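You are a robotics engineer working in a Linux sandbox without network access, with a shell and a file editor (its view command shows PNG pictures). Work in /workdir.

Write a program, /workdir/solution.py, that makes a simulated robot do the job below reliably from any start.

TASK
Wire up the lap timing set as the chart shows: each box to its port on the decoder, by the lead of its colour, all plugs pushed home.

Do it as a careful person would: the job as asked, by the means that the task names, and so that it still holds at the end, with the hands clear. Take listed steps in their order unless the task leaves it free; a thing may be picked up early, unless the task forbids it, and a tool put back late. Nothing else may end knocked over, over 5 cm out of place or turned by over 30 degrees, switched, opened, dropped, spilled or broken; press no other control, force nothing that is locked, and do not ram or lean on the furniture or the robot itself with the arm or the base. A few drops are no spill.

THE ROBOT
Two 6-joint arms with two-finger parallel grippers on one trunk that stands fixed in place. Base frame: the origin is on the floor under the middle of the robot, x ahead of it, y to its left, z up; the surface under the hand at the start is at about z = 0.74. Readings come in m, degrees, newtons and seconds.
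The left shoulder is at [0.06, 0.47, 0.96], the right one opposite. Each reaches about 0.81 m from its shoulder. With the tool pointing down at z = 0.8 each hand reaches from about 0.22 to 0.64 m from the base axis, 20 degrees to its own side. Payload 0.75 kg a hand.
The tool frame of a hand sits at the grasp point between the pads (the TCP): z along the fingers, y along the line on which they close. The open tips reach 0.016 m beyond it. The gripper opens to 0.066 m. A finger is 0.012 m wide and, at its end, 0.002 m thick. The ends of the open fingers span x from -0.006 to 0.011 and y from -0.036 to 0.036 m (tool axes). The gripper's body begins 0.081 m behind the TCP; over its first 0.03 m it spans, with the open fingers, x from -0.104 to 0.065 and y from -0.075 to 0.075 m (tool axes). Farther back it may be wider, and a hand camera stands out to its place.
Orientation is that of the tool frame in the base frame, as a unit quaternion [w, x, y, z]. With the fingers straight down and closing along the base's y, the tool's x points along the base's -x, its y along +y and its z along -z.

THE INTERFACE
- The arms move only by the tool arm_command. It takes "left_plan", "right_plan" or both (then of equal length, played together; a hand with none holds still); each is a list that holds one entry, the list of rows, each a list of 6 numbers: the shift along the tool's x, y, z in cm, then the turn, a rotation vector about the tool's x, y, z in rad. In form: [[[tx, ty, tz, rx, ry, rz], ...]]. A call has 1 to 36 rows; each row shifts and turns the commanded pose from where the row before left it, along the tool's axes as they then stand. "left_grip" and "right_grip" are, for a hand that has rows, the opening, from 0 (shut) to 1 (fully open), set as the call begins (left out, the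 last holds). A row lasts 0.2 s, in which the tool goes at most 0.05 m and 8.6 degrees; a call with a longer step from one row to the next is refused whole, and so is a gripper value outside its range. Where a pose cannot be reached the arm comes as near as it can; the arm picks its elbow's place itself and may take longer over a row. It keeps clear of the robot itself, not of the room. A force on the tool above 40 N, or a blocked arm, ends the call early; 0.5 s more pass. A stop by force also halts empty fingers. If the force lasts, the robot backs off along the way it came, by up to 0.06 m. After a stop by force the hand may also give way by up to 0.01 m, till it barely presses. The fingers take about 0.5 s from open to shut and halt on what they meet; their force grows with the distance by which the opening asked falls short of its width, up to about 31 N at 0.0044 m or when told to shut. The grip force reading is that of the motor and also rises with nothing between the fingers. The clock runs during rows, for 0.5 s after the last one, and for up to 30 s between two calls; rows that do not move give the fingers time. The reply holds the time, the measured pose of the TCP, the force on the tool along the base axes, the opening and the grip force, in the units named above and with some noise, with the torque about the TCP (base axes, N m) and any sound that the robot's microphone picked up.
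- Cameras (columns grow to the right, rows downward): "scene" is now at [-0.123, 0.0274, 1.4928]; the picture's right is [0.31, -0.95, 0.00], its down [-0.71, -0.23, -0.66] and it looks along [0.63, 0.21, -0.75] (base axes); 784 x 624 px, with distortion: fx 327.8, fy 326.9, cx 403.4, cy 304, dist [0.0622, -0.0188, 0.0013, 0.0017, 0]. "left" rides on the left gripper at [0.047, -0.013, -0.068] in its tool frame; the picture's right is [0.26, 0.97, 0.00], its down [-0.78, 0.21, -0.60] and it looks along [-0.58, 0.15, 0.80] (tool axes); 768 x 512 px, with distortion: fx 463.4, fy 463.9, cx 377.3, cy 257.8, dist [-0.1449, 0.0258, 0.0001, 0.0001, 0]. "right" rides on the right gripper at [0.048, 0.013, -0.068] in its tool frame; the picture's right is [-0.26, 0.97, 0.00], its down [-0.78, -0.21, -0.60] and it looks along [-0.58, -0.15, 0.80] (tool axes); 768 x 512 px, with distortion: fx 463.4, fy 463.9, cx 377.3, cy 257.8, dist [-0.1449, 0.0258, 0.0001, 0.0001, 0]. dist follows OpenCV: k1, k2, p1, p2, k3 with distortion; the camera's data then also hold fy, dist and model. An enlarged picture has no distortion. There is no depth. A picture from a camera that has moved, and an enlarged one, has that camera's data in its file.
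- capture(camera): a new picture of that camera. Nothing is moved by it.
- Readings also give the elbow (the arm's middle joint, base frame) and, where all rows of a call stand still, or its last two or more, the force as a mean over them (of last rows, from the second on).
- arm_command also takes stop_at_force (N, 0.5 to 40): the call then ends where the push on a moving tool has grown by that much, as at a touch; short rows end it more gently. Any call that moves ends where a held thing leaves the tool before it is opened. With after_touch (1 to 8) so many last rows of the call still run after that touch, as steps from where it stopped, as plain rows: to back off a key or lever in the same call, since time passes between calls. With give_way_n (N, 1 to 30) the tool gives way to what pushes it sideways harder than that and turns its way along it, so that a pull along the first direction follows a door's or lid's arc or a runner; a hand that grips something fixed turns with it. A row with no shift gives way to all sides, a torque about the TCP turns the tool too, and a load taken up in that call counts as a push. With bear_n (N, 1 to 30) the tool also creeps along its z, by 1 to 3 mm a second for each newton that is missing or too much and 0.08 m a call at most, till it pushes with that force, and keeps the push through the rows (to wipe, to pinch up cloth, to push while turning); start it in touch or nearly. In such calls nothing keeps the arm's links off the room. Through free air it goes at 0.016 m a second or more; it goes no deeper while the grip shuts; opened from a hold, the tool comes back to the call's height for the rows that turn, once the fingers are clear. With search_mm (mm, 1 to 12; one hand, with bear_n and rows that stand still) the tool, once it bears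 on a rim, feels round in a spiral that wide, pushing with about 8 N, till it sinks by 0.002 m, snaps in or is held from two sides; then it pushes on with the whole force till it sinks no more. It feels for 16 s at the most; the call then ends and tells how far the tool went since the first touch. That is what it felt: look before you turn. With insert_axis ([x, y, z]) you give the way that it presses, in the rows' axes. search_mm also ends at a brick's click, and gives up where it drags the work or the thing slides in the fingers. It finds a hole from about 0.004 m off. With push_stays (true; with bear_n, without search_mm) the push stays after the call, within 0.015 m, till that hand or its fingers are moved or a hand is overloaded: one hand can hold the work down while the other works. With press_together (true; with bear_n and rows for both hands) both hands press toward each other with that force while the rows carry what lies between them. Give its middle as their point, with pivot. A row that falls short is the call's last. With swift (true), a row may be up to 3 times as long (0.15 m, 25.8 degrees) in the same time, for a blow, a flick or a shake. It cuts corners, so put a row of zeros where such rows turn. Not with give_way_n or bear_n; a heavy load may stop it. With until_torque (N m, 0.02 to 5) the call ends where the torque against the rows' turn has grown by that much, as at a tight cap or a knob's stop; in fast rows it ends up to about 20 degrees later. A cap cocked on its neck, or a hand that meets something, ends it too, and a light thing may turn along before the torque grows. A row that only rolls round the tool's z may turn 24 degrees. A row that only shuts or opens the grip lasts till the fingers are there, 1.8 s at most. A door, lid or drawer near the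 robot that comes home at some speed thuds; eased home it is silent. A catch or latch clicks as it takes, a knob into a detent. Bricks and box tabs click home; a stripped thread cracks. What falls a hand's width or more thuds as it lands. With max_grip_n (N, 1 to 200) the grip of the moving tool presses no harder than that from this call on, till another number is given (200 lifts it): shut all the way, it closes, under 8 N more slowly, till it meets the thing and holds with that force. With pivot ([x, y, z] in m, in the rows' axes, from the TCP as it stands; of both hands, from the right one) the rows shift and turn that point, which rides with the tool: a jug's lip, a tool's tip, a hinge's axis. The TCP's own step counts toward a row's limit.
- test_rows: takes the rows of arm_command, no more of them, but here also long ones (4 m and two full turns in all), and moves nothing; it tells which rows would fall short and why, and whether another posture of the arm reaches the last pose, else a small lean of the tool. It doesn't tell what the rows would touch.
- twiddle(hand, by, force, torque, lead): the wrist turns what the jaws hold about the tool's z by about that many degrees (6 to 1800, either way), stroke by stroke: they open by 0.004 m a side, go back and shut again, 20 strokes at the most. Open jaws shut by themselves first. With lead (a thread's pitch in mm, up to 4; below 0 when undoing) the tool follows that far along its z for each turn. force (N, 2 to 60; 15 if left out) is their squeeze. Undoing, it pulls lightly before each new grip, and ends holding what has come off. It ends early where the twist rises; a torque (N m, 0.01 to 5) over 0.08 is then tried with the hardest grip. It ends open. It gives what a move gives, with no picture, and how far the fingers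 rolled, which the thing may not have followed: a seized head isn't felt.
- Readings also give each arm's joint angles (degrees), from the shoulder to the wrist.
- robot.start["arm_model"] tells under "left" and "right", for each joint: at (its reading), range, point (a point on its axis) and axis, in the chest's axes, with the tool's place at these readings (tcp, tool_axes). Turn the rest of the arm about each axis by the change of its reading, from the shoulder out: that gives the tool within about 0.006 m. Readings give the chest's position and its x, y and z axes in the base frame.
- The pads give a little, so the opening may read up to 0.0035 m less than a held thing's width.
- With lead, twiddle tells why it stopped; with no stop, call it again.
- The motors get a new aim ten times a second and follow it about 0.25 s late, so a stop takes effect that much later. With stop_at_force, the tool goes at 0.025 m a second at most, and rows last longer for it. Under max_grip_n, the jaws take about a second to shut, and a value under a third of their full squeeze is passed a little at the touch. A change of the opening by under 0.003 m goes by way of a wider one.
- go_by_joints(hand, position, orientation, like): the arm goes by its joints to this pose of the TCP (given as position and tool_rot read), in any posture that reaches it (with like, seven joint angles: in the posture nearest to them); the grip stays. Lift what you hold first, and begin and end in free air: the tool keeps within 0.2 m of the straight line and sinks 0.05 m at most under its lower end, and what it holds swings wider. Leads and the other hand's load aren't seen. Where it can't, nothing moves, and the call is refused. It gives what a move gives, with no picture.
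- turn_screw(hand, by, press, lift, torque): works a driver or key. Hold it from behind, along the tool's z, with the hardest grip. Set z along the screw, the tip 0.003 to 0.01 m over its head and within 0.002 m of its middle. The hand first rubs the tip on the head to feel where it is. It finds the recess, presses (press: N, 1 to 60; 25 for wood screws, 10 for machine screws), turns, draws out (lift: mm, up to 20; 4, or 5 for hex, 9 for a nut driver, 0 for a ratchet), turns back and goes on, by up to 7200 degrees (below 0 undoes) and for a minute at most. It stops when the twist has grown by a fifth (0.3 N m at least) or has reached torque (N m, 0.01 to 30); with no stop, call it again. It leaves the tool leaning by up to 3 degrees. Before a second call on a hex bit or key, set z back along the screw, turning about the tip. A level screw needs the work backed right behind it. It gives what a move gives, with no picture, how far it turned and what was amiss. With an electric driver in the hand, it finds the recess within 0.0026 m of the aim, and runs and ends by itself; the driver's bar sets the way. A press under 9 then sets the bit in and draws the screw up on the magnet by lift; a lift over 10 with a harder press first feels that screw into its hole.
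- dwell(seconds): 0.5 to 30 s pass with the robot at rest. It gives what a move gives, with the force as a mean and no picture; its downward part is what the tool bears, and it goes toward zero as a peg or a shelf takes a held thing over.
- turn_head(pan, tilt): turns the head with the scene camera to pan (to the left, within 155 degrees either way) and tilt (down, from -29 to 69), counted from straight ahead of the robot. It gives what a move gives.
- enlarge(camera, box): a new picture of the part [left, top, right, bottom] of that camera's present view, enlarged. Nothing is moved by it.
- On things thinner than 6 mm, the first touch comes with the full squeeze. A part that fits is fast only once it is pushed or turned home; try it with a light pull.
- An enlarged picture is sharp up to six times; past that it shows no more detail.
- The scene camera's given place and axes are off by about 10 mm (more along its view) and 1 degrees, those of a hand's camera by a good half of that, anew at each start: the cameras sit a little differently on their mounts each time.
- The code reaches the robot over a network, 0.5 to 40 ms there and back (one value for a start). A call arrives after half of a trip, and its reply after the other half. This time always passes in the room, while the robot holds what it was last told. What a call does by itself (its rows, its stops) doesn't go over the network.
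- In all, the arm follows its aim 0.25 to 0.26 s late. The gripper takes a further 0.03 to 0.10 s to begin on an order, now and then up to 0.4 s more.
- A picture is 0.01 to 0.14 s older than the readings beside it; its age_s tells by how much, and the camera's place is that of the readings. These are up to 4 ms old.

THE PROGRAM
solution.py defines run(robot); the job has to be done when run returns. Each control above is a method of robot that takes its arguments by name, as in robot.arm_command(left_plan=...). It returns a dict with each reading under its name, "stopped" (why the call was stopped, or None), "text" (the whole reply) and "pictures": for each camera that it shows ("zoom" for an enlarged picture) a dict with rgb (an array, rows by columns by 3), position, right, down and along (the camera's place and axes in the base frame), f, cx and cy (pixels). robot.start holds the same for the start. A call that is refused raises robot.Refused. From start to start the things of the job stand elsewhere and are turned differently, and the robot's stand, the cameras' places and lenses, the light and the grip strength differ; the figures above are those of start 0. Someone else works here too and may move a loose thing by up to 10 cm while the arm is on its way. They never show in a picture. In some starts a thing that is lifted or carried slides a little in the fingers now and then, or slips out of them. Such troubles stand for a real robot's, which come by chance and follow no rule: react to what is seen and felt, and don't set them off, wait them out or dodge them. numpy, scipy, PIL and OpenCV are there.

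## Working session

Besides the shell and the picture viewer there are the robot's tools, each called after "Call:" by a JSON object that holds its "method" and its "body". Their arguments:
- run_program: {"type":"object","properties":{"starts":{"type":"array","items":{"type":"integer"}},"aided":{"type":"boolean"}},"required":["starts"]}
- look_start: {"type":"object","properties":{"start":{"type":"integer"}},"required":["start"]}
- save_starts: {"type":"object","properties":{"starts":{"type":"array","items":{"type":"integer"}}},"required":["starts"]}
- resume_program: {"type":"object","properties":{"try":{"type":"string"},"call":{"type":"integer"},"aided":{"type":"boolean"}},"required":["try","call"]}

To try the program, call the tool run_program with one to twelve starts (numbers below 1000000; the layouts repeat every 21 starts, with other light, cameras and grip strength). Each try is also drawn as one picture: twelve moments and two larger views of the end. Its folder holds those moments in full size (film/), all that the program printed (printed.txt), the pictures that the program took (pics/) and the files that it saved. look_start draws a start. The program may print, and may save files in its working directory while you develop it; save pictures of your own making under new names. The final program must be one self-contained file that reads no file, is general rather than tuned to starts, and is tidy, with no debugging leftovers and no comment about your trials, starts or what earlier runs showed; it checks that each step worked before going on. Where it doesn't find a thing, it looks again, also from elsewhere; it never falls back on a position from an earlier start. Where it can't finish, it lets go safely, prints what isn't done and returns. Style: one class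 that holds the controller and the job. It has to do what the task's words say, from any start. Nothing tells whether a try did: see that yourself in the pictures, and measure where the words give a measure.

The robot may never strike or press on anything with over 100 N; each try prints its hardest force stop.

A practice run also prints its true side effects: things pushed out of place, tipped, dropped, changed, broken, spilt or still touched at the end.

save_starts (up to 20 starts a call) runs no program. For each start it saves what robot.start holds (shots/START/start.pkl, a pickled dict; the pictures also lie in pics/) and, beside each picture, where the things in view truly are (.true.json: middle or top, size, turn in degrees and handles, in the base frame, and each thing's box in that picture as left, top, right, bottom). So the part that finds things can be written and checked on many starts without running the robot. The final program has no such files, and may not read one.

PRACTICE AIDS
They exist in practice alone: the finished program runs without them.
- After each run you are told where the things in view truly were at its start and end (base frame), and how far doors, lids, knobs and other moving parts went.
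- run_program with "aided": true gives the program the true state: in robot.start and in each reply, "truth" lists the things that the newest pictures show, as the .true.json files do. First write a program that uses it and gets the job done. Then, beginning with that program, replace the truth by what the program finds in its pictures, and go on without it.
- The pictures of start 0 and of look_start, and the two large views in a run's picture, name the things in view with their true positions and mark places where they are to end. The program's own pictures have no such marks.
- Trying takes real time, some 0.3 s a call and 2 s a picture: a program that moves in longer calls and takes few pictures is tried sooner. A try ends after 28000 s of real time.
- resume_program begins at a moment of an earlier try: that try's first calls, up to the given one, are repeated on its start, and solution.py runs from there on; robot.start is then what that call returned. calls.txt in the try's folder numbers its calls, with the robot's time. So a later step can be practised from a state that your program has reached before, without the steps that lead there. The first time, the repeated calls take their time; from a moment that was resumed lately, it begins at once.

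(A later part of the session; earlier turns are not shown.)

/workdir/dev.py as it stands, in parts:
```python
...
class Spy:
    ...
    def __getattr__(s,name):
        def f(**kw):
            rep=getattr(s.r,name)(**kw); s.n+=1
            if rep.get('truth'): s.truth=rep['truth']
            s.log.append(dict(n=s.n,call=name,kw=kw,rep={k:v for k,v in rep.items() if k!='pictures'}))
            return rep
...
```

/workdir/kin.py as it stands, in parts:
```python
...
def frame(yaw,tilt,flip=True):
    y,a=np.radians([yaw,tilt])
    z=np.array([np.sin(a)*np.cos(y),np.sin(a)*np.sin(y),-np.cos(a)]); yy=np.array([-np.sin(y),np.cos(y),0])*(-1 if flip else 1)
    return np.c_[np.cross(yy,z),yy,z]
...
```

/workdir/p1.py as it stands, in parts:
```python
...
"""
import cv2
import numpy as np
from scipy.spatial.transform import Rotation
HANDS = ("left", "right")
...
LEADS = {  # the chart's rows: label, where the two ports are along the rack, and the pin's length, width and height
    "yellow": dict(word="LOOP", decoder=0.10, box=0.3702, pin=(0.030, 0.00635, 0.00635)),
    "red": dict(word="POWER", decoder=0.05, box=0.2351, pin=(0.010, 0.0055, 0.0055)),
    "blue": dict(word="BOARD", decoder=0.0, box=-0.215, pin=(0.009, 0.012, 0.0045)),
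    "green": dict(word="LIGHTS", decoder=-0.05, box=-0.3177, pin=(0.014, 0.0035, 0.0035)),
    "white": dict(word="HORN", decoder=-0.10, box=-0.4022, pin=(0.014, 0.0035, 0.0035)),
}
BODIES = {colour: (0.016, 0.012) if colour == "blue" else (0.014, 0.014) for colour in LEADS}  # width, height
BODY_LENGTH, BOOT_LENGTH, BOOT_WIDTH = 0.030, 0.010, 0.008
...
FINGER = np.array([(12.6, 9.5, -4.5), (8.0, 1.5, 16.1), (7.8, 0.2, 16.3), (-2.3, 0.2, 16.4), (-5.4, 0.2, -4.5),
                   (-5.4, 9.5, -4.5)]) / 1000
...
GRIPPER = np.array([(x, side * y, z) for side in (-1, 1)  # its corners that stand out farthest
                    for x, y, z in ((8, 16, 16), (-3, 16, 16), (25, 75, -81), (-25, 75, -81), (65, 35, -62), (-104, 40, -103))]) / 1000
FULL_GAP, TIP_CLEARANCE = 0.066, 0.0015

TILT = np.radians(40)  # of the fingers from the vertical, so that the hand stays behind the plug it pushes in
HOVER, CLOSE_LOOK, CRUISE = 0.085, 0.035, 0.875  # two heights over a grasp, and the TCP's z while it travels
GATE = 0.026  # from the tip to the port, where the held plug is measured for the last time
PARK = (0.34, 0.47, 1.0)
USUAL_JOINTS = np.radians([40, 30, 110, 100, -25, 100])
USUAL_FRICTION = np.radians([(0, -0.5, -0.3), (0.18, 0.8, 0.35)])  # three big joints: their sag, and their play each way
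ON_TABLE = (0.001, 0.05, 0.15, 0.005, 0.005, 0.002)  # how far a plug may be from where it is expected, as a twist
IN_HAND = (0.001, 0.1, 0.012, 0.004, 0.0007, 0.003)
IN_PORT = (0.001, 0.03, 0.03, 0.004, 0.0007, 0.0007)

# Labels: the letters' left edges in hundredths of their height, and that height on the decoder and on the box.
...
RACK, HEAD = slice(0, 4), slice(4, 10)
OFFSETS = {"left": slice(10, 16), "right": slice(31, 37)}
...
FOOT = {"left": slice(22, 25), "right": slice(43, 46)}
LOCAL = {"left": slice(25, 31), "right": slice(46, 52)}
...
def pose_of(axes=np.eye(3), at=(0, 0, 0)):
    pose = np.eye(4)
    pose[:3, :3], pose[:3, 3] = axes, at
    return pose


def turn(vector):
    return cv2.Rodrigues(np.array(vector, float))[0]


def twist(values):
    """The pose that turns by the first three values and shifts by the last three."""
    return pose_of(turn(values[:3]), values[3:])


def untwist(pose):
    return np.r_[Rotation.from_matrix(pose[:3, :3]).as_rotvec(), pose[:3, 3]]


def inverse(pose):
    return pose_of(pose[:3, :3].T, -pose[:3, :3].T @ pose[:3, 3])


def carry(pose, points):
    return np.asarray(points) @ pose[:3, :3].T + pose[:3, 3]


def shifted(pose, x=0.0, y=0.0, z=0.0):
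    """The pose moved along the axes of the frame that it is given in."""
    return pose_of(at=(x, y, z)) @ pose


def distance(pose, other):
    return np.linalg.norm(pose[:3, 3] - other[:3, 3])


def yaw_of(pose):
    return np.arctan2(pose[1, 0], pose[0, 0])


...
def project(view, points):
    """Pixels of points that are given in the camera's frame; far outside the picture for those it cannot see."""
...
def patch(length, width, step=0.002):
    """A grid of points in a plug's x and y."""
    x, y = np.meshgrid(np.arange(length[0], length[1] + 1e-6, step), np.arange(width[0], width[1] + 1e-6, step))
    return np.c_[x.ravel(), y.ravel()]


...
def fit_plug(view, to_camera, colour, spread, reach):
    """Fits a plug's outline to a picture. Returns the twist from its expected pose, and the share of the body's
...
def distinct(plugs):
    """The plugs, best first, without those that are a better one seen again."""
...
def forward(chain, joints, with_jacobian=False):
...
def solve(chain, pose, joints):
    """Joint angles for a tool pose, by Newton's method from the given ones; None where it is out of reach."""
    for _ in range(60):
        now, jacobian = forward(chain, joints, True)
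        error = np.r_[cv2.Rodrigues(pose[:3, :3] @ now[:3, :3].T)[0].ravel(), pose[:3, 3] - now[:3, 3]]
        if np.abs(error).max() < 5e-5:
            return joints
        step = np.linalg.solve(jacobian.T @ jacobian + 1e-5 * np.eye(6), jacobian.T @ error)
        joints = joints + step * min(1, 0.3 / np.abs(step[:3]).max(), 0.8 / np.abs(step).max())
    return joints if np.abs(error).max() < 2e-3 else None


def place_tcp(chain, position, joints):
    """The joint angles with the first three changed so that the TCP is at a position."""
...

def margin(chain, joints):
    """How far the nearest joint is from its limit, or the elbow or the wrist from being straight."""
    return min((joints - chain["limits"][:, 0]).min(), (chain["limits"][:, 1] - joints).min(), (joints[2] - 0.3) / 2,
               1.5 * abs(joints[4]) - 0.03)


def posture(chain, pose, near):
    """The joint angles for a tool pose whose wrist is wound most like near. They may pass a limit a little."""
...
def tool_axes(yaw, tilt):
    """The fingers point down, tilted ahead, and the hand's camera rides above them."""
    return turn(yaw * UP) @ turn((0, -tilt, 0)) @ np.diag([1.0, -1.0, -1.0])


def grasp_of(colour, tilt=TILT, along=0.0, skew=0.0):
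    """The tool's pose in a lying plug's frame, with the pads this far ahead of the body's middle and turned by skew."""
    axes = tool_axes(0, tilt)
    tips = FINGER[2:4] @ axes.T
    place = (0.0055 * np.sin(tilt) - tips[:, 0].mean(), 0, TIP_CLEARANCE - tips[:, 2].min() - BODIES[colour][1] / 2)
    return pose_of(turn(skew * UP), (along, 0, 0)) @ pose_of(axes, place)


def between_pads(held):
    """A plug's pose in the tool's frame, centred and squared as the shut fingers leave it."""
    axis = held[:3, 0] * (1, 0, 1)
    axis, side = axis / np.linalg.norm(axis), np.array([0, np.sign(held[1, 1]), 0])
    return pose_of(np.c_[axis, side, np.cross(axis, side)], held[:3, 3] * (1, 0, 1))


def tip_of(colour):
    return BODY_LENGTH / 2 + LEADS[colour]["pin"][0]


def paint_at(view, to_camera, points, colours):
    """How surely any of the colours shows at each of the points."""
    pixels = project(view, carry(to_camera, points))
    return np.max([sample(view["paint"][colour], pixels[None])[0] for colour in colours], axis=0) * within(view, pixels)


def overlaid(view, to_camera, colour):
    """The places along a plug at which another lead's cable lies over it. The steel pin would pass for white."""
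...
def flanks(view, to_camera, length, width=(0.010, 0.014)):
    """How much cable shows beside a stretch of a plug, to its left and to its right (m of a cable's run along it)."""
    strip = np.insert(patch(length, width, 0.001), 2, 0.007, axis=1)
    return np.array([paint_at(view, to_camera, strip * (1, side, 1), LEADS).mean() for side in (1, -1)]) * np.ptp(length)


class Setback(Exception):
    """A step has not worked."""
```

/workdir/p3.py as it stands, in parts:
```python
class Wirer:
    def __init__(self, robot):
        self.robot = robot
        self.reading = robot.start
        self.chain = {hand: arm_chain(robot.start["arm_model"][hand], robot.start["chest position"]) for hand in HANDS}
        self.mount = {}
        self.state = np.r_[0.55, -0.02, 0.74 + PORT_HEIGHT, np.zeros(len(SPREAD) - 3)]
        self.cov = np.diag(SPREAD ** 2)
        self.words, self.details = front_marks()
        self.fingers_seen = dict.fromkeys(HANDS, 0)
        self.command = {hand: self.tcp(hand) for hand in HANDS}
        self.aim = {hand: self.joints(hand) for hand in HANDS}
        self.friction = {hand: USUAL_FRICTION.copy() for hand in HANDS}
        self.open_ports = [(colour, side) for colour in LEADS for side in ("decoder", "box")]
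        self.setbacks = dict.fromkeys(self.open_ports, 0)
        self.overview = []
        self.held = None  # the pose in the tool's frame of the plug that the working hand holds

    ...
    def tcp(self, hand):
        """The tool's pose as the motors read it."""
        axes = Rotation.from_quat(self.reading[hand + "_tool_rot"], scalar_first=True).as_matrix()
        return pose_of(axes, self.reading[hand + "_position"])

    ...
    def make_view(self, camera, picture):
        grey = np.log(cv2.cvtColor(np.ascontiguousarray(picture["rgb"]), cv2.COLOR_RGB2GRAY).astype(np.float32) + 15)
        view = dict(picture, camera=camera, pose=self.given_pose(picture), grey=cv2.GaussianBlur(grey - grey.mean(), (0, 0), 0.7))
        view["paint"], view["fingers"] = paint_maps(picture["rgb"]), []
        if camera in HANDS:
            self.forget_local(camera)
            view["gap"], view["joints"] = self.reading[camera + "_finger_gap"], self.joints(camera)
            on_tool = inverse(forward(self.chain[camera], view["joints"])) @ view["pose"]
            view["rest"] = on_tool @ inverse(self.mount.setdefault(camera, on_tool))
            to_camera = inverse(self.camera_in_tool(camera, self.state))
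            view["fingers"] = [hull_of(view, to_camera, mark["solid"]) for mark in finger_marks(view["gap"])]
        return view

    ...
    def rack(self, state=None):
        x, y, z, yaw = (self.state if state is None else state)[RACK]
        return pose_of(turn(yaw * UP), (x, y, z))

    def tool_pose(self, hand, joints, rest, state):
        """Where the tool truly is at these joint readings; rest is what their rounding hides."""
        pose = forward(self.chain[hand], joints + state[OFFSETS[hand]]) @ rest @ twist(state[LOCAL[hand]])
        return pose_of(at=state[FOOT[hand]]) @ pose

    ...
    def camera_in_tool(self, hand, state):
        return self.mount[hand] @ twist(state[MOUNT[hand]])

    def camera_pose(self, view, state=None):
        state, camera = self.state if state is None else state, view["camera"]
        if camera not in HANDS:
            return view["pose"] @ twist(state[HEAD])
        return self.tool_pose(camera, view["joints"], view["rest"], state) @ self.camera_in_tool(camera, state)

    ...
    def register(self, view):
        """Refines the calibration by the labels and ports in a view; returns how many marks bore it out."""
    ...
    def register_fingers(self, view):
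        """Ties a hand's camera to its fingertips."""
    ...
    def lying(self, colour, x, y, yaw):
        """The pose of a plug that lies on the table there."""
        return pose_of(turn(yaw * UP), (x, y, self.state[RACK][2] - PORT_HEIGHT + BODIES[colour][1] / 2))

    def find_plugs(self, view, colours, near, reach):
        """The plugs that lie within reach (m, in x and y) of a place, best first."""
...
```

```bash
cd /workdir; mkdir -p old; cp p1.py p3.py p4.py dev.py old/
python3 - <<'E'
s=open('p1.py').read()
s=s.replace('''FULL_GAP, TIP_CLEARANCE = 0.066, 0.0015
''','''FULL_GAP, TIP_CLEARANCE = 0.066, 0.0015
STAND = (0.195, 0.875)  # the robot's own stand fills the room up to this x and z
''')
s=s.replace('''USUAL_JOINTS = np.radians([40, 30, 110, 100, -25, 100])
''','''USUAL_JOINTS = np.radians([40, 30, 110, 100, -25, 100])
UNWOUND_JOINTS = np.radians([40, 30, 90, 0, 90, 40])
USUAL_STYLE = (TILT, 0.0, USUAL_JOINTS)  # of a grasp: the fingers' tilt, the hand's turn against the plug, the arm's posture
STYLES = [(tilt, flip, near) for tilt in (TILT, TILT / 2, 0.0) for flip in (0.0, np.pi) for near in (USUAL_JOINTS, UNWOUND_JOINTS)]
STIFFNESS = np.array([215.0, 280.0, 230.0])  # of the three big joints, N m per radian
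''')
s=s.replace('''IN_PORT = (''','''FIT_NOISE = np.array([0, 0.05, 0, 0, 0, 0.002])  # from above, smaller changes of a plug's pitch and height cannot be told
IN_PORT = (''')
s=s.replace("    for _ in range(60):\n        now, jacobian = forward","    for _ in range(30):\n        now, jacobian = forward")
s=s.replace('''def margin(chain''','''def waypoints(chain, start, goal, stride):
    """Joint angles along a way on which the TCP goes straight and the wrist's joints turn evenly.

    A straight wrist would leave two joints undecided, so it is passed in one plain bend."""
    begin, end = (forward(chain, joints)[:3, 3] for joints in (start, goal))
    count = int(max(np.linalg.norm(end - begin) / stride, np.abs(goal - start).max() / 0.16)) + 1
    way = [start]
    for share in np.arange(1, count + 1) / count:
        joints = start + share * (goal - start)
        side = np.copysign(1, joints[4])
        for bend in ((-0.035, 0.096) if side * way[-1][4] < 0 else ()) + (max(abs(joints[4]), 0.045),):
            way.append(place_tcp(chain, begin + share * (end - begin), np.r_[joints[:4], side * bend, joints[5]]))
    return way[1:]


def margin(chain''')
open('p1.py','w').write(s)
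s=open('p3.py').read()
s=s.replace('''        self.overview = []
''','''        self.head, self.overview = None, []  # the head camera's whole view, and its latest enlarged ones
''')
open('p3.py','w').write(s)
E
cat > p4.py <<'E'

    # ---- moving ----

    def joints_for(self, hand, pose, near):
        """The joint readings at which the tool truly has a pose; None where that is out of reach."""
        read = shifted(pose, *-self.state[FOOT[hand]]) @ inverse(twist(self.state[LOCAL[hand]]))
        joints = posture(self.chain[hand], read, near)
        return None if joints is None else joints - self.state[OFFSETS[hand]]

    def goal(self, hand, pose, near):
        """The joint readings for a pose, or for as near to its orientation as the wrist goes."""
        chain, joints = self.chain[hand], self.joints_for(hand, pose, near)
        if joints is None:
            raise Setback(f"the {hand} arm cannot reach {np.round(pose[:3, 3], 2)}")
        return place_tcp(chain, forward(chain, joints)[:3, 3], joints.clip(*(chain["limits"] + (0.02, -0.02)).T))

    def ease(self, hand, *poses, near=USUAL_JOINTS):
        """How far the arm stays from its limits on a short way through these poses; below zero if it cannot go it."""
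        chain, least = self.chain[hand], np.inf
        if max(carry(inverse(self.rack()) @ pose, GRIPPER)[:, 0].max() for pose in poses) > -0.002:
            return -1.0
        for index, pose in enumerate(poses):
            joints = self.joints_for(hand, pose, near)
            if joints is None or (carry(forward(chain, joints), GRIPPER)[:, ::2] < STAND).all(1).any():
                return -1.0
            change, near = joints - near, joints
            if abs(change[3] + change[5]) > 2.6 or index and np.abs(change).max() > 2.2:
                return -1.0
            least = min(least, margin(chain, joints))
        return least

    def send(self, hand, rows, **options):
        """One arm command. Returns why it fell short, if it did."""
        self.reading = self.robot.arm_command(**{hand + "_plan": [np.array(rows, float).tolist()]}, **options)
        trouble = self.reading["stopped"] or "out of reach" in self.reading["text"] and "fell short of its way"
        if trouble:
            self.command[hand], self.aim[hand] = self.tcp(hand), self.joints(hand)
        return trouble

    def grip(self, hand, gap):
        self.send(hand, np.zeros((3, 6)), **{hand + "_grip": gap / FULL_GAP})
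        return self.reading[hand + "_finger_gap"]

    def rows_to(self, hand, aim, least=1):
        """Rows that take the arm's aim to other joint angles."""
        self.aim[hand] = aim.clip(*(self.chain[hand]["limits"] + (0.005, -0.005)).T)
        pose, rows = forward(self.chain[hand], self.aim[hand]), []
        step = untwist(inverse(self.command[hand]) @ pose)
        for left in range(int(max(np.linalg.norm(step[:3]) / 0.14, np.linalg.norm(step[3:]) / 0.047)) + least, 0, -1):
            step = untwist(inverse(self.command[hand]) @ pose) / left
            self.command[hand] = self.command[hand] @ twist(step)
            rows.append(np.r_[100 * step[3:], step[:3]])
        return rows

    def drive(self, hand, goals, **options):
        """Leads the arm through joint goals.

        The aim runs ahead of each big joint by what sag and friction swallow; each move sharpens that guess."""
        joints, (sag, play) = self.joints(hand), self.friction[hand]
        lag, sense, rows = (self.aim[hand] - joints)[:3], np.zeros(3), []
        for goal in goals:
            for station in waypoints(self.chain[hand], joints, goal, 0.04 if self.held is None else 0.025):
                step, joints = (station - joints)[:3], station
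                sense = np.where(np.abs(step) > 0.001, np.sign(step), sense)
                lag = np.where(np.abs(step) > 0.001, sag + play * sense, lag)
                rows += self.rows_to(hand, station + np.r_[lag, 0, 0, 0])
        for first in range(0, len(rows), 35):
            trouble = self.send(hand, rows[first:first + 35] + [np.zeros(6)], **options)
            if trouble:
                raise Setback(f"the {hand} arm: {trouble}")
        surprise = ((self.aim[hand] - self.joints(hand))[:3] - sag - play * sense).clip(-0.015, 0.015) * np.abs(sense)
        sag += (0.9 if len(rows) > 3 else 0.55) * surprise
        play += (0.0 if len(rows) > 3 else 0.3) * surprise * sense
        sag[:] = sag.clip(USUAL_FRICTION[0] - 0.03, USUAL_FRICTION[0] + 0.03)
        play[:] = play.clip(0.4 * USUAL_FRICTION[1], 1.6 * USUAL_FRICTION[1])

    def move(self, hand, *poses, **options):
        """Takes the tool through true poses."""
        goals = [self.joints(hand)]
        for pose in poses:
            goals.append(self.goal(hand, pose, goals[-1]))
        self.drive(hand, goals[1:], **options)

    def correction(self, hand, pose, point, gain=1.0):
        """Joint angles that take a point of the tool from where it has got to on to where a pose has it,
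        and the point's levers about the big joints."""
        joints = self.joints(hand)
        wrist = self.goal(hand, pose, joints)[3:]
        tool = self.tool_pose(hand, joints + np.r_[0, 0, 0, wrist - self.aim[hand][3:]], np.eye(4), self.state)
        jacobian = forward(self.chain[hand], joints, True)[1][:, :3]
        lever = jacobian[3:] + np.cross(jacobian[:3].T, tool[:3, :3] @ point).T
        return np.r_[joints[:3] + gain * np.linalg.solve(lever, carry(pose, point) - carry(tool, point)), wrist], lever

    def settle(self, hand, pose, point, tolerance, tries):
        """Nudges the arm until a point of the tool is where a pose has it, within a tolerance for each axis."""
        for _ in range(tries):
            if (np.abs(carry(pose, point) - carry(self.tool(hand), point)) < tolerance).all():
                return
            self.drive(hand, [self.correction(hand, pose, point, 0.9)[0]])

    def cruising(self, pose):
        """The pose at the height for travel, and so far from the fronts that the hand may turn."""
        depth = carry(inverse(self.rack()), pose[:3, 3])[0]
        return shifted(pose, x=min(0, -0.08 - depth), z=max(0, CRUISE - pose[2, 3]))

    def fly(self, hand, pose, near=USUAL_JOINTS, **options):
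        """Up, across and down to a pose, which is reached in the posture most like near."""
        here, goal = self.tool(hand), self.goal(hand, pose, near)
        way = [self.goal(hand, self.cruising(here), self.joints(hand)), self.goal(hand, self.cruising(pose), goal)]
        self.drive(hand, way + [goal], **options)

    def park(self, hand):
        """Takes the hand out of the head camera's view and sets its wrist and its commanded pose right."""
        outward, chain = OUTWARD[hand], self.chain[hand]
        pose = pose_of(tool_axes(0.35 * outward, TILT), np.multiply(PARK, (1, outward, 1)))
        joints = posture(chain, pose, USUAL_JOINTS)
        with suppress(Setback):
            self.drive(hand, [place_tcp(chain, self.cruising(self.tool(hand))[:3, 3], self.joints(hand)), joints])
        with suppress(self.robot.Refused):
            turned = Rotation.from_matrix(pose[:3, :3]).as_quat(scalar_first=True)
            self.reading = self.robot.go_by_joints(hand=hand, position=pose[:3, 3].tolist(), orientation=turned.tolist(),
                                                   like=np.insert(np.degrees(joints), 2, 0).tolist())
            self.command[hand], self.aim[hand] = (self.tcp(hand), self.joints(hand)) if self.reading["stopped"] else (pose, joints)

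    # ---- looking ----

    def look(self, hand):
        view = self.make_view(hand, self.robot.capture(camera=hand)["pictures"][hand])
        if self.fingers_seen[hand] < 2 and view["gap"] > 0.02:
            self.register_fingers(view)
        view["marks"] = self.register(view)
        return view

    def aim_head(self, pan, tilt):
        self.reading = self.robot.turn_head(pan=pan, tilt=tilt)
        self.head = self.make_view("scene", self.robot.capture(camera="scene")["pictures"]["scene"])

    def survey(self):
        """Three enlarged pictures from the head that cover the table and the fronts."""
        self.overview = []
        for middle in (0.0, 0.36, -0.36):
            y = self.state[RACK][1] + middle
            corners = np.array([(x, y + side, z) for x, z in ((0.23, 0.74), (0.60, 0.83)) for side in (-0.2, 0.2)])
            pixels = project(self.head, carry(inverse(self.head["pose"]), corners))
            size = np.array(self.head["rgb"].shape[1::-1])
            half = size * (np.ptp(pixels, axis=0) / size).max() / 2
            centre = ((pixels.min(0) + pixels.max(0)) / 2).clip(half, size - half)
            box = np.r_[centre - half, centre + half].astype(int).tolist()
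            view = self.make_view("scene", self.robot.enlarge(camera="scene", box=box)["pictures"]["zoom"])
            view["middle"], view["marks"] = (0.38, y), self.register(view)
            self.overview.append(view)

    def scout(self):
        """Pictures of the whole table from the hands."""
        views = []
        for hand, outward in OUTWARD.items():
            for x, y in ((0.42, 0.42), (0.42, 0.24), (0.40, 0.06), (0.28, 0.06), (0.28, 0.24), (0.34, 0.55)):
                with suppress(Setback):
                    self.fly(hand, pose_of(tool_axes(0, TILT), (x, outward * y, 0.95)), **{hand + "_grip": 1.0})
                    views.append(dict(self.look(hand), middle=(x + 0.03, outward * y)))
            self.park(hand)
        return views

    def calibrate(self, hand):
        """Shows the hand's camera the labels from many sides; tells whether it has seen enough."""
        outward, good = OUTWARD[hand], 0
        for x, y, z, yaw, tilt in ((-0.09, 0.20, 0.10, 0, 45), (-0.12, 0.08, 0.13, 0, 62), (-0.12, 0.30, 0.13, 15, 62),
                                   (-0.10, 0.24, 0.09, -35, 55), (-0.10, 0.16, 0.09, 20, 50), (-0.06, 0.34, 0.05, 10, 42),
                                   (-0.06, 0.10, 0.05, -10, 42)):
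            pose = self.rack() @ pose_of(tool_axes(np.radians(outward * yaw), np.radians(tilt)), (x, outward * y, z))
            if self.ease(hand, pose) > 0.03 and (good or z > 0.08):
                with suppress(Setback):
                    self.drive(hand, [self.goal(hand, pose, USUAL_JOINTS)], **{hand + "_grip": 0.45})
                    good += self.look(hand)["marks"] > 0
        self.park(hand)
        return good >= 3 and self.fingers_seen[hand] > 0

    def loose_plugs(self, views):
        """The plugs that are seen lying, as many of each colour as it has open ports."""
        wanted = [colour for colour, _ in self.open_ports]
        colours = [colour for colour in LEADS if colour in wanted]
        found = distinct([plug for view in views for plug in self.find_plugs(view, colours, view["middle"], (0.18, 0.21))])
        return [plug for colour in colours for plug in [plug for plug in found if plug["colour"] == colour][:wanted.count(colour)]]

    def spot_plug(self, view, plug, reach):
        """The plug as a hand's picture shows it, within reach of where it was thought to lie."""
        colour, to_camera, options = plug["colour"], inverse(self.camera_pose(view)), []
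        for found in self.find_plugs(view, [colour], plug["pose"][:3, 3], (reach, reach))[:4]:
            shift, share = fit_plug(view, to_camera @ found["pose"], colour, ON_TABLE, 14)
            pose = found["pose"] @ twist(shift)
            if share > 0.3:
                merit = found["score"] + share - 6 * distance(pose, plug["pose"]) + 0.2 * pose[:3, 0] @ plug["pose"][:3, 0]
                options.append((merit, dict(plug, pose=pose)))
        if not options:
            raise Setback("the plug is not where it was seen")
        return max(options, key=lambda option: option[0])[1]

    def measure_held(self, hand, colour):
        """Takes a picture of the held plug and updates its pose in the hand. Tells whether the plug sits well,
        and whether a cable lies over it."""
        self.check_held(hand, colour)
        view = self.look(hand)
        to_camera = inverse(self.camera_in_tool(hand, self.state))
        shift, share = max((fit_plug(view, to_camera @ self.held, colour, IN_HAND, reach) for reach in (20, 50)),
                           key=lambda fit: fit[1])
        hooked = len(overlaid(view, to_camera @ self.held @ twist(shift * (share > 0.4)), colour)) > 1
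        if share > 0.5:
            self.held = self.held @ twist(shift - shift.clip(-FIT_NOISE, FIT_NOISE))
        return share > 0.5, hooked

    def check_held(self, hand, colour):
        if self.reading[hand + "_finger_gap"] < BODIES[colour][1] - 0.005:
            self.held = None
            raise Setback("the plug has slipped out of the fingers")

    # ---- planning ----

    def seat(self, port, roll=0.0, gap=0.0):
        """A plug's pose when it is home in a port, or this far short of it."""
        colour, side = port
        return self.rack() @ pose_of(turn((roll, 0, 0)), (-BODY_LENGTH / 2 - gap, LEADS[colour][side], 0))

    def level(self, plug):
        """A lying plug's pose without its pitch, and on the table unless it clearly lies higher."""
        pose = self.lying(plug["colour"], *plug["pose"][:2, 3], yaw_of(plug["pose"]))
        return shifted(pose, z=max(0, plug["pose"][2, 3] - pose[2, 3] - 0.001))

    def choose_roll(self, hand, port, grasp):
        """The easiest roll of the hand about a plug that goes into a port, as (cost, roll); None if there is none."""
        options = []
        for roll in np.radians((0,) if port[0] == "blue" else (0, 10, -10, 20, -20)):
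            gate = LEADS[port[0]]["pin"][0] + GATE
            ease = self.ease(hand, self.seat(port, roll) @ grasp, self.seat(port, roll, gate) @ grasp)
            if ease > 0.05:
                options.append((0.15 * abs(roll) + max(0, 0.2 - ease), roll))
            if ease > 0.2:
                break
        return min(options, default=None)

    def choose_skew(self, hand, plug, style=USUAL_STYLE, least=0.04):
        """The easiest turn of the hand against a lying plug, as (cost, skew); None if there is none.
        The plug follows it as the fingers shut."""
        (tilt, flip, near), options = style, []
        for skew in np.radians((0, 7, -7, 14, -14, 22, -22, 30, -30, 38, -38)):
            tool = self.level(plug) @ grasp_of(plug["colour"], tilt, -0.002, flip + skew)
            ease = self.ease(hand, tool, shifted(tool, z=HOVER), near=near)
            if ease > least:
                options.append((0.3 * abs(skew) + max(0, 0.14 - ease), flip + skew))
            if ease > 0.14:
                break
        return min(options, default=None)

    def shade(self, port, pose):
        """How likely the cable from a port, once it is plugged, will lie along a plug with this pose."""
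        depth, aside = -(inverse(self.seat(port)) @ pose)[:2, 3]
        return np.exp(-0.5 * (aside / (0.014 + 0.12 * depth)) ** 2) * np.interp(depth, (0.10, 0.18), (1.0, 0.4))

    def pairings(self, plugs):
        """Which plug may go to which port. The left plug of a lead takes the left port, so that no loop forms."""
        pairs = []
        for plug in plugs:
            ports = sorted((port for port in self.open_ports if port[0] == plug["colour"]), key=lambda port: LEADS[port[0]][port[1]])
            for other in plugs:
                if other["colour"] == plug["colour"] and other is not plug:
                    ahead = plug["pose"][:3, 0] + other["pose"][:3, 0] + (0.3, 0, 0)
                    ports = [ports[int(np.cross(ahead, (plug["pose"] - other["pose"])[:3, 3])[2] > 0)]]
            pairs += [(plug, port) for port in ports if self.setbacks[port] < PATIENCE]
        return pairs

    def choose_job(self, plugs):
        """The next plug, its port and the hand that takes it there; no hand if it has to be set aside first."""
        jobs = []
        for plug, port in self.pairings(plugs):
            way = (self.seat(port) - plug["pose"])[1, 3]
            cost, cover = abs(way) + 0.2 * self.setbacks[port], 0.0
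            for other in plugs:
                across = (other["pose"] - plug["pose"])[1, 3]
                if other["colour"] == plug["colour"] and across * way > 0 and abs(way) > abs(across):
                    cost += 0.4
                if other is not plug:
                    cover += 0.7 * self.shade(port, other["pose"])
            takers = [(cost + cover + roll[0] + skew[0], plug, port, hand) for hand in HANDS
                      for roll in [self.choose_roll(hand, port, grasp_of(port[0]))] if roll
                      for skew in [self.choose_skew(hand, plug)] if skew]
            jobs += takers
            if not takers or any(self.shade(other, plug["pose"]) > 0.5 for other in self.open_ports if other != port):
                jobs.append((cost + 0.55, plug, port, None))
        return min(jobs, key=lambda job: job[0])[1:] if jobs else None

    def clutter(self, pose, colour):
        """How much of any lead the head has seen around a place on the table."""
        view = min(self.overview, key=lambda view: abs(view["middle"][1] - pose[1, 3]))
        points = np.insert(patch((-0.04, tip_of(colour) + 0.005), (-0.022, 0.022)), 2, 0, axis=1)
        return paint_at(view, inverse(self.camera_pose(view)) @ pose, points, LEADS).mean()

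    def choose_spot(self, pose, port, holds):
        """Where to lay the plug that has this pose, and by which of the holds: each is a hand, its joint angles and its
        pose in the plug's frame. The spot is clear, and if it can be, one from which the plug may go to its port."""
        colour, yaw = port[0], yaw_of(pose)
        spots = [self.lying(colour, self.state[RACK][0] - back, pose[1, 3] + aside, turned)
                 for back in (0.07, 0.10, 0.13, 0.16) for aside in np.arange(-0.42, 0.43, 0.03)
                 for turned in (-0.5, 0.0, 0.5) + ((yaw / 2, yaw) if abs(yaw) > 1.2 else ())]

        def cost(spot):
            way = np.linalg.norm((spot - pose)[:2, 3])
            return (max(way, 0.2 - 2.5 * way) + 0.5 * distance(spot, self.seat(port)) + 2 * self.clutter(spot, colour)
                    + 0.15 * sum(self.shade(other, spot) for other in self.open_ports if other != port)
                    + 0.08 * abs(yaw_of(spot)) + 0.05 * abs(yaw_of(spot) - yaw))
        spots.sort(key=cost)
        takers = [hand for hand in HANDS if self.choose_roll(hand, port, grasp_of(colour))]

        def takeable(spot):
            tools = [shifted(spot @ grasp_of(colour, skew=skew), -0.008, aside) for skew in (-0.1, 0.1) for aside in (-0.012, 0.012)]
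            return any(all(self.ease(taker, tool) > 0.05 for tool in tools) for taker in takers)
        for spot in chain_of(filter(takeable, spots), spots):
            for hold in holds:
                hand, near, grasp = hold
                if self.ease(hand, shifted(spot @ grasp, z=0.03), spot @ grasp, near=near) > 0.04:
                    return spot, hold
        raise Setback("there is no place to lay the plug")

    def choose_mover(self, plug, port):
        """The hand and the style of grasp that can set a plug aside."""
        options = []
        for hand in HANDS:
            for style in STYLES:
                tilt, flip, near = style
                if skew := self.choose_skew(hand, plug, style):
                    joints = self.joints_for(hand, self.level(plug) @ grasp_of(port[0], tilt, skew=skew[1]), near)
                    options.append((skew[0] + 0.1 * (TILT - tilt), (hand, joints, grasp_of(port[0], tilt, skew=flip)), style))
        options.sort(key=lambda option: option[0])
        chosen = self.choose_spot(plug["pose"], port, [hold for _, hold, _ in options])[1]
        return next((hold[0], style) for _, hold, style in options if hold is chosen)

    # ---- taking and laying plugs ----

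    def grasp(self, hand, plug, style, along):
        """The tool's pose for taking a lying plug, and the order for the fingers' opening."""
        skew = self.choose_skew(hand, plug, style, least=0.0)
        if not skew:
            raise Setback(f"the plug lies out of the {hand} hand's reach")
        gap = (BODIES[plug["colour"]][0] + 0.014 * abs(np.sin(skew[1]))) / abs(np.cos(skew[1])) + 0.011
        return self.level(plug) @ grasp_of(plug["colour"], style[0], along, skew[1]), {hand + "_grip": gap / FULL_GAP}

    def pick(self, hand, plug, style=USUAL_STYLE):
        """Homes in on a lying plug, grasps it where no cable is in the way, and lifts it."""
        colour = plug["colour"]
        tool, opening = self.grasp(hand, plug, style, -0.002)
        self.fly(hand, shifted(tool, z=HOVER), style[2], **opening)
        plug = self.spot_plug(self.look(hand), plug, 0.025)
        tool, opening = self.grasp(hand, plug, style, -0.002)
        self.move(hand, shifted(tool, z=CLOSE_LOOK), **opening)
        view = self.look(hand)
        plug = self.spot_plug(view, plug, 0.015)
        to_camera = inverse(self.camera_pose(view)) @ plug["pose"]
        along = min((-0.002, -0.005, 0.001, -0.008),
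                    key=lambda along: round(flanks(view, to_camera, (along - 0.012, along + 0.006)).sum() / 0.003))
        tool, opening = self.grasp(hand, plug, style, along)
        self.move(hand, shifted(tool, z=0.014), **opening)
        self.settle(hand, shifted(tool, z=0.014), FINGERTIPS, (0.002, 0.002, 0.005), 2)
        firm = self.shut_on(hand, colour, tool)
        if not firm:
            self.send(hand, np.zeros((2, 6)), **opening)
            if not self.shut_on(hand, colour, shifted(tool, z=0.0035)):
                raise Setback("the fingers do not shut on the plug alone")
        tool = self.tool(hand)
        self.held = between_pads(inverse(tool) @ self.level(plug))
        self.lift(hand, colour, (overlaid(view, to_camera, colour) > along + 0.004).sum() > 1)
        sitting, hooked = self.measure_held(hand, colour)
        if hooked:
            self.shed(hand)
            sitting, hooked = self.measure_held(hand, colour)
        if hooked or not sitting or not firm:
            raise Setback("a cable hangs on the plug" if hooked else "the plug does not sit well in the fingers")

    def shut_on(self, hand, colour, tool):
        """Shuts the fingers at a pose; tells whether what they hold is as wide as the plug."""
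        self.move(hand, tool)
        self.settle(hand, tool, FINGERTIPS, (0.003, 0.003, 0.0015), 3)
        return abs(self.grip(hand, 0.0) - BODIES[colour][0] + 0.0013) < 0.0016

    def lift(self, hand, colour, covered):
        """Lifts the grasped plug; if it is covered, it is first drawn out from under the cable."""
        tool = shifted(self.tool(hand), z=0.004)
        back = (tool @ self.held)[:3, 0] * (-1, -1, 0) * (tip_of(colour) + 0.02) * covered
        way = next(([tool, shifted(tool, *share * back)] for share in (1.0, 0.7, 0.4)
                    if covered and self.ease(hand, shifted(tool, *share * back), near=self.joints(hand)) > 0), [tool])
        self.move(hand, *way, shifted(way[-1], z=HOVER))

    def shed(self, hand):
        """Dips the held plug's tip and draws it back, so that what hangs on it slides off."""
        tool = self.cruising(self.tool(hand))
        plug = tool @ self.held
        dipped = pose_of(turn(0.45 * plug[:3, 1]) @ tool[:3, :3], tool[:3, 3] - 0.08 * plug[:3, 0] * (1, 1, 0))
        if self.ease(hand, dipped, near=self.joints(hand)) > -0.2:
            self.move(hand, tool, dipped, pose_of(tool[:3, :3], dipped[:3, 3]))

    def set_aside(self, hand, port):
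        """Lays the held plug on a clear spot, drawing it forward so that its cable trails behind."""
        self.check_held(hand, port[0])
        near = self.joints(hand)
        spot, _ = self.choose_spot(self.tool(hand) @ self.held, port, [(hand, near, inverse(self.held))])
        tool = shifted(spot @ inverse(self.held), z=0.001)
        behind = shifted(tool, *spot[:3, 0] * -0.04 + 0.03 * UP)
        self.fly(hand, behind if self.ease(hand, behind, tool, near=near) > 0 else shifted(tool, z=0.03), near)
        self.move(hand, shifted(tool, z=0.008))
        self.settle(hand, tool, FINGERTIPS, (0.006, 0.006, 0.002), 2)
        self.let_go(hand)

    def let_go(self, hand):
        """Opens the fingers and draws them back along themselves."""
        self.held = None
        self.grip(hand, 0.027)
        tool = self.tool(hand)
        self.move(hand, shifted(tool, *-0.03 * tool[:3, 2] + 0.01 * UP))

    # ---- plugging in ----

    def offering(self, port, roll, place):
        """The tool's pose that has the held plug's tip at a place, counted from a port's mouth in the rack's axes."""
        return shifted(self.seat(port, roll, LEADS[port[0]]["pin"][0]), *self.rack()[:3, :3] @ place) @ inverse(self.held)

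    def tip(self, hand, port):
        """Where the held plug's tip is, counted likewise."""
        return carry(inverse(self.seat(port)) @ self.tool(hand) @ self.held, (tip_of(port[0]), 0, 0)) - (BODY_LENGTH / 2, 0, 0)

    def press(self, hand, port, roll, place, force):
        """Leads the tip a short step on to a place, and lets it lean with a force (N). Returns where it has got to.

        The arm is ten times stiffer along itself than across, so the force is made joint by joint."""
        goal, lever = self.correction(hand, self.offering(port, roll, place), carry(self.held, (tip_of(port[0]), 0, 0)))
        sag, play = self.friction[hand]
        lag = sag + play * ((goal - self.joints(hand))[:3] / 0.001).clip(-1, 1) + (self.rack()[:3, :3] @ force) @ lever / STIFFNESS
        self.send(hand, self.rows_to(hand, goal + np.r_[lag, 0, 0, 0], least=2) + [np.zeros(6)])
        self.check_held(hand, port[0])
        return self.tip(hand, port)

    def feel(self, hand, port, roll, height):
        """Wipes the tip lightly across the port. Returns the depth at which it met the front, or None if it did not catch."""
        outward, point = OUTWARD[hand], carry(self.held, (tip_of(port[0]), 0, 0))
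        aside = 0.0012 * outward
        self.move(hand, self.offering(port, roll, (-0.010, aside, height)))
        for depth, tries in ((-0.0065, 1), (-0.0035, 3)):
            self.settle(hand, self.offering(port, roll, (depth, aside, height)), point, (0.0018, 0.002, 0.0013), tries)
        tip = self.press(hand, port, roll, (0, aside, height), (3, 0, 0))
        touch, aside = tip[0], tip[1]
        for step in range(8):
            before, aside = tip, outward * (min(outward * tip[1], outward * aside) - 0.0012)
            tip = self.press(hand, port, roll, (tip[0] + 0.001, aside, height), (6, -1.8 * outward, 0))
            if step == 0 and abs(tip[1]) > 0.0015:
                touch = tip[0]
            if tip[0] - touch > 0.001 or outward * (before[1] - tip[1]) < 0.0004 and abs(tip[1]) < 0.0025:
                return touch
            if outward * tip[1] < -0.0035:
                break
        return None

    def push_home(self, hand, port, roll, touch):
        """Pushes the plug on, harder where it sticks, and eases off again; tells whether it has snapped home."""
        pin, tip, force, snapped = LEADS[port[0]]["pin"][0], self.tip(hand, port), 9, False
        for _ in range(40):
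            before, step = tip, 0.002 if touch + 0.002 < tip[0] < pin - 0.014 else 0.001
            tip = self.press(hand, port, roll, tip + (step, 0, 0), (force, 0, 0))
            snapped = "snap" in self.reading.get("heard", "")
            force += 3 * (tip[0] - before[0] < 0.0005)
            if snapped or force > (24 if tip[0] - touch > 0.0015 else 15):
                break
        if snapped:
            tip = self.press(hand, port, roll, tip + (0.0005, 0, 0), (12, 0, 0))
        self.press(hand, port, roll, tip, (0, 0, 0))
        return snapped

    def withdraw(self, hand, port, roll):
        """Draws the held plug straight out of a port."""
        tip = self.tip(hand, port)
        for _ in range(20):
            if tip[0] < 0:
                break
            tip = self.press(hand, port, roll, tip - (0.0025, 0, 0), (-6 * (tip[0] > 0.005), 0, 0))
        self.move(hand, self.offering(port, roll, (-0.010, *tip[1:])), self.offering(port, roll, (-GATE, 0, 0.012)))

    def plug_in(self, hand, port):
        """Carries the held plug to a port and pushes it home."""
        easiest = self.choose_roll(hand, port, inverse(self.held))
        if not easiest:
            raise Setback(f"the {hand} hand cannot bring the plug to its port")
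        roll = easiest[1]
        self.fly(hand, self.offering(port, roll, (-GATE, 0, 0.012)))
        for height in (0.0003, 0.0003, -0.002, 0.0025, -0.0035, 0.004):
            if self.measure_held(hand, port[0])[1]:
                raise Setback("a cable hangs on the plug")
            if max(carry(self.held, (BODY_LENGTH / 2, 0, 0))[0] - 0, 0) < 0:
                raise Setback("the plug has slid in the fingers")
            touch = self.feel(hand, port, roll, height)
            if touch is not None and self.push_home(hand, port, roll, touch):
                self.open_ports.remove(port)
                return self.let_go(hand)
            self.withdraw(hand, port, roll)
        raise Setback("the plug does not go into its port")

    # ---- checking the ports ----

    def shortfall(self, hand, port, roll):
        """Looks at a port from above. Returns how far the plug in it is from home; None if there is no plug."""
        colour, pin = port[0], LEADS[port[0]]["pin"][0]
        tool = shifted(self.seat(port) @ grasp_of(colour, along=-0.008), z=0.045)
        if distance(self.tool(hand), tool) > 0.2:
            self.fly(hand, tool, **{hand + "_grip": 0.6})
        else:
            self.move(hand, tool, **{hand + "_grip": 0.6})
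        view, fits = self.look(hand), []
        for gap in np.arange(0, pin, 0.005):
            to_camera = inverse(self.camera_pose(view)) @ self.seat(port, gap=gap)
            shift, share = fit_plug(view, to_camera, colour, IN_PORT, 14)
            boot = np.insert(patch((-0.023, -0.017), (-0.002, 0.002), 0.001), 2, 0.003, axis=1)
            fits.append((share + paint_at(view, to_camera @ twist(shift), boot, ["black"]).mean(), gap - shift[3]))
        merit, gap = max(fits)
        return gap if merit > 1.0 else None

    def reseat(self, hand, port, roll, gap):
        """Takes hold of a plug that sticks in its port and pushes it home."""
        plug = self.seat(port, roll, gap)
        tool = plug @ grasp_of(port[0], along=-0.004)
        above = shifted(tool, *-0.02 * tool[:3, 2])
        self.move(hand, above, **{hand + "_grip": 0.028 / FULL_GAP})
        self.settle(hand, above, FINGERTIPS, (0.003, 0.002, 0.003), 2)
        self.move(hand, tool)
        self.settle(hand, tool, FINGERTIPS, (0.002, 0.001, 0.002), 3)
        self.grip(hand, 0.0)
        self.held = between_pads(inverse(self.tool(hand)) @ plug)
        try:
            self.push_home(hand, port, roll, 0.0)
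        finally:
            self.let_go(hand)

    def inspect(self):
        """Looks at every port closely, pushes home what is not, and notes which ports are still open."""
        rolls = {port: {hand: roll for hand in HANDS if (roll := self.choose_roll(hand, port, grasp_of(port[0])))} for port in PORTS}
        for hand in HANDS:
            ports = [port for port in PORTS if rolls[port] and min(rolls[port], key=rolls[port].get) == hand]
            for port in sorted(ports, key=lambda port: -OUTWARD[hand] * LEADS[port[0]][port[1]]):
                with suppress(Setback):
                    gap = self.shortfall(hand, port, rolls[port][hand][1])
                    if gap is not None and gap > HOME:
                        self.reseat(hand, port, rolls[port][hand][1], gap)
                        gap = self.shortfall(hand, port, rolls[port][hand][1])
                    self.open_ports = [other for other in self.open_ports if other != port]
                    if gap is None or gap > HOME:
                        self.open_ports.append(port)
            self.park(hand)

    # ---- the job ----

    def prepare(self):
        """Finds the rack and calibrates the cameras and the arms on it."""
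        for hand in HANDS:
            self.park(hand)
        for pan, tilt in ((0.0, 48.0), (10.0, 42.0), (-10.0, 54.0)):
            self.aim_head(pan, tilt)
            self.survey()
            if any(view["marks"] for view in self.overview):
                break
        else:
            raise Setback("the decoder is not to be seen")
        for hand in HANDS:
            if not (self.calibrate(hand) or self.calibrate(hand)):
                raise Setback(f"the {hand} camera does not make out the labels")

    def work(self, plug, port, hand):
        """Takes one plug to its port, or sets it aside. Whatever happens, the hand ends empty and parked."""
        try:
            if hand:
                self.pick(hand, plug)
                self.plug_in(hand, port)
            else:
                self.setbacks[port] += 1
                hand, style = self.choose_mover(plug, port)
                self.pick(hand, plug, style)
                self.set_aside(hand, port)
        except Setback as setback:
            print(f"{port[0]} lead, {port[1]} end: {setback}")
            self.setbacks[port] += 1
            if hand:
                self.give_up(hand, port)
        if hand:
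            self.park(hand)

    def give_up(self, hand, port):
        """Lays down what the hand still holds, and opens it."""
        for _ in range(2):
            with suppress(Setback):
                if self.held is not None:
                    return self.set_aside(hand, port)
        with suppress(Setback):
            self.let_go(hand)

    def wire(self):
        """Goes on plugging as long as a port is open and a plug for it is to be found."""
        while self.open_ports:
            self.survey()
            job = self.choose_job(self.loose_plugs(self.overview)) or self.choose_job(self.loose_plugs(self.scout()))
            if not job:
                return
            self.work(*job)

    def run(self):
        try:
            self.prepare()
            for _ in range(3):
                self.wire()
                self.inspect()
                if not self.open_ports:
                    break
        except Setback as setback:
            print(f"Stopping: {setback}")
        for colour, side in self.open_ports:
            print(f"Not done: the {colour} lead is not plugged home in the {side}.")


def run(robot):
    Wirer(robot).run()
E
python3 - <<'E'
s=open('/workdir/p1.py').read()
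s=s.replace('''import cv2
import numpy''','''from contextlib import suppress
from itertools import chain as chain_of

import cv2
import numpy''')
s=s.replace('''UP = np''','''OUTWARD = {"left": 1, "right": -1}
UP = np''',1)
s=s.replace('''BODIES = {''','''PORTS = [(colour, side) for colour in LEADS for side in ("decoder", "box")]
BODIES = {''',1)
s=s.replace('''FULL_GAP, TIP''','''FINGERTIPS = (0, 0, 0.012)
FULL_GAP, TIP''',1)
s=s.replace('''PARK = (''','''HOME = 0.0015  # a plug that looks farther than this from its seat is pushed again
PATIENCE = 10  # setbacks before a port is left alone
PARK = (''',1)
open('/workdir/p1.py','w').write(s)
s=open('/workdir/p3.py').read()
s=s.replace('''[(colour, side) for colour in LEADS for side in ("decoder", "box")]''','list(PORTS)').replace("dict.fromkeys(self.open_ports, 0)","dict.fromkeys(PORTS, 0)")
open('/workdir/p3.py','w').write(s)
s=open('/workdir/p4.py').read()
s=s.replace('''            if max(carry(self.held, (BODY_LENGTH / 2, 0, 0))[0] - 0, 0) < 0:
''','''            if carry(inverse(self.held), FINGER)[:, 0].max() > BODY_LENGTH / 2 - 0.0015:
''')
open('/workdir/p4.py','w').write(s)
E
python3 -c "
exec(open('p1.py').read())
for a in(-.002,.001):print(carry(grasp_of('red',along=a),FINGER)[:,0].max(),carry(grasp_of('red',along=a),FINGER)[:,[0,2]])"
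```

```text
0.005396368277228966 [[-0.00432125  0.02008786]
 [ 0.00539637  0.00135053]
 [ 0.00537172  0.00106876]
 [-0.00230105 -0.0055    ]
 [-0.01811005  0.00851769]
 [-0.01811005  0.00851769]]
0.008396368277228967 [[-0.00132125  0.02008786]
 [ 0.00839637  0.00135053]
 [ 0.00837172  0.00106876]
 [ 0.00069895 -0.0055    ]
 [-0.01511005  0.00851769]
 [-0.01511005  0.00851769]]
```

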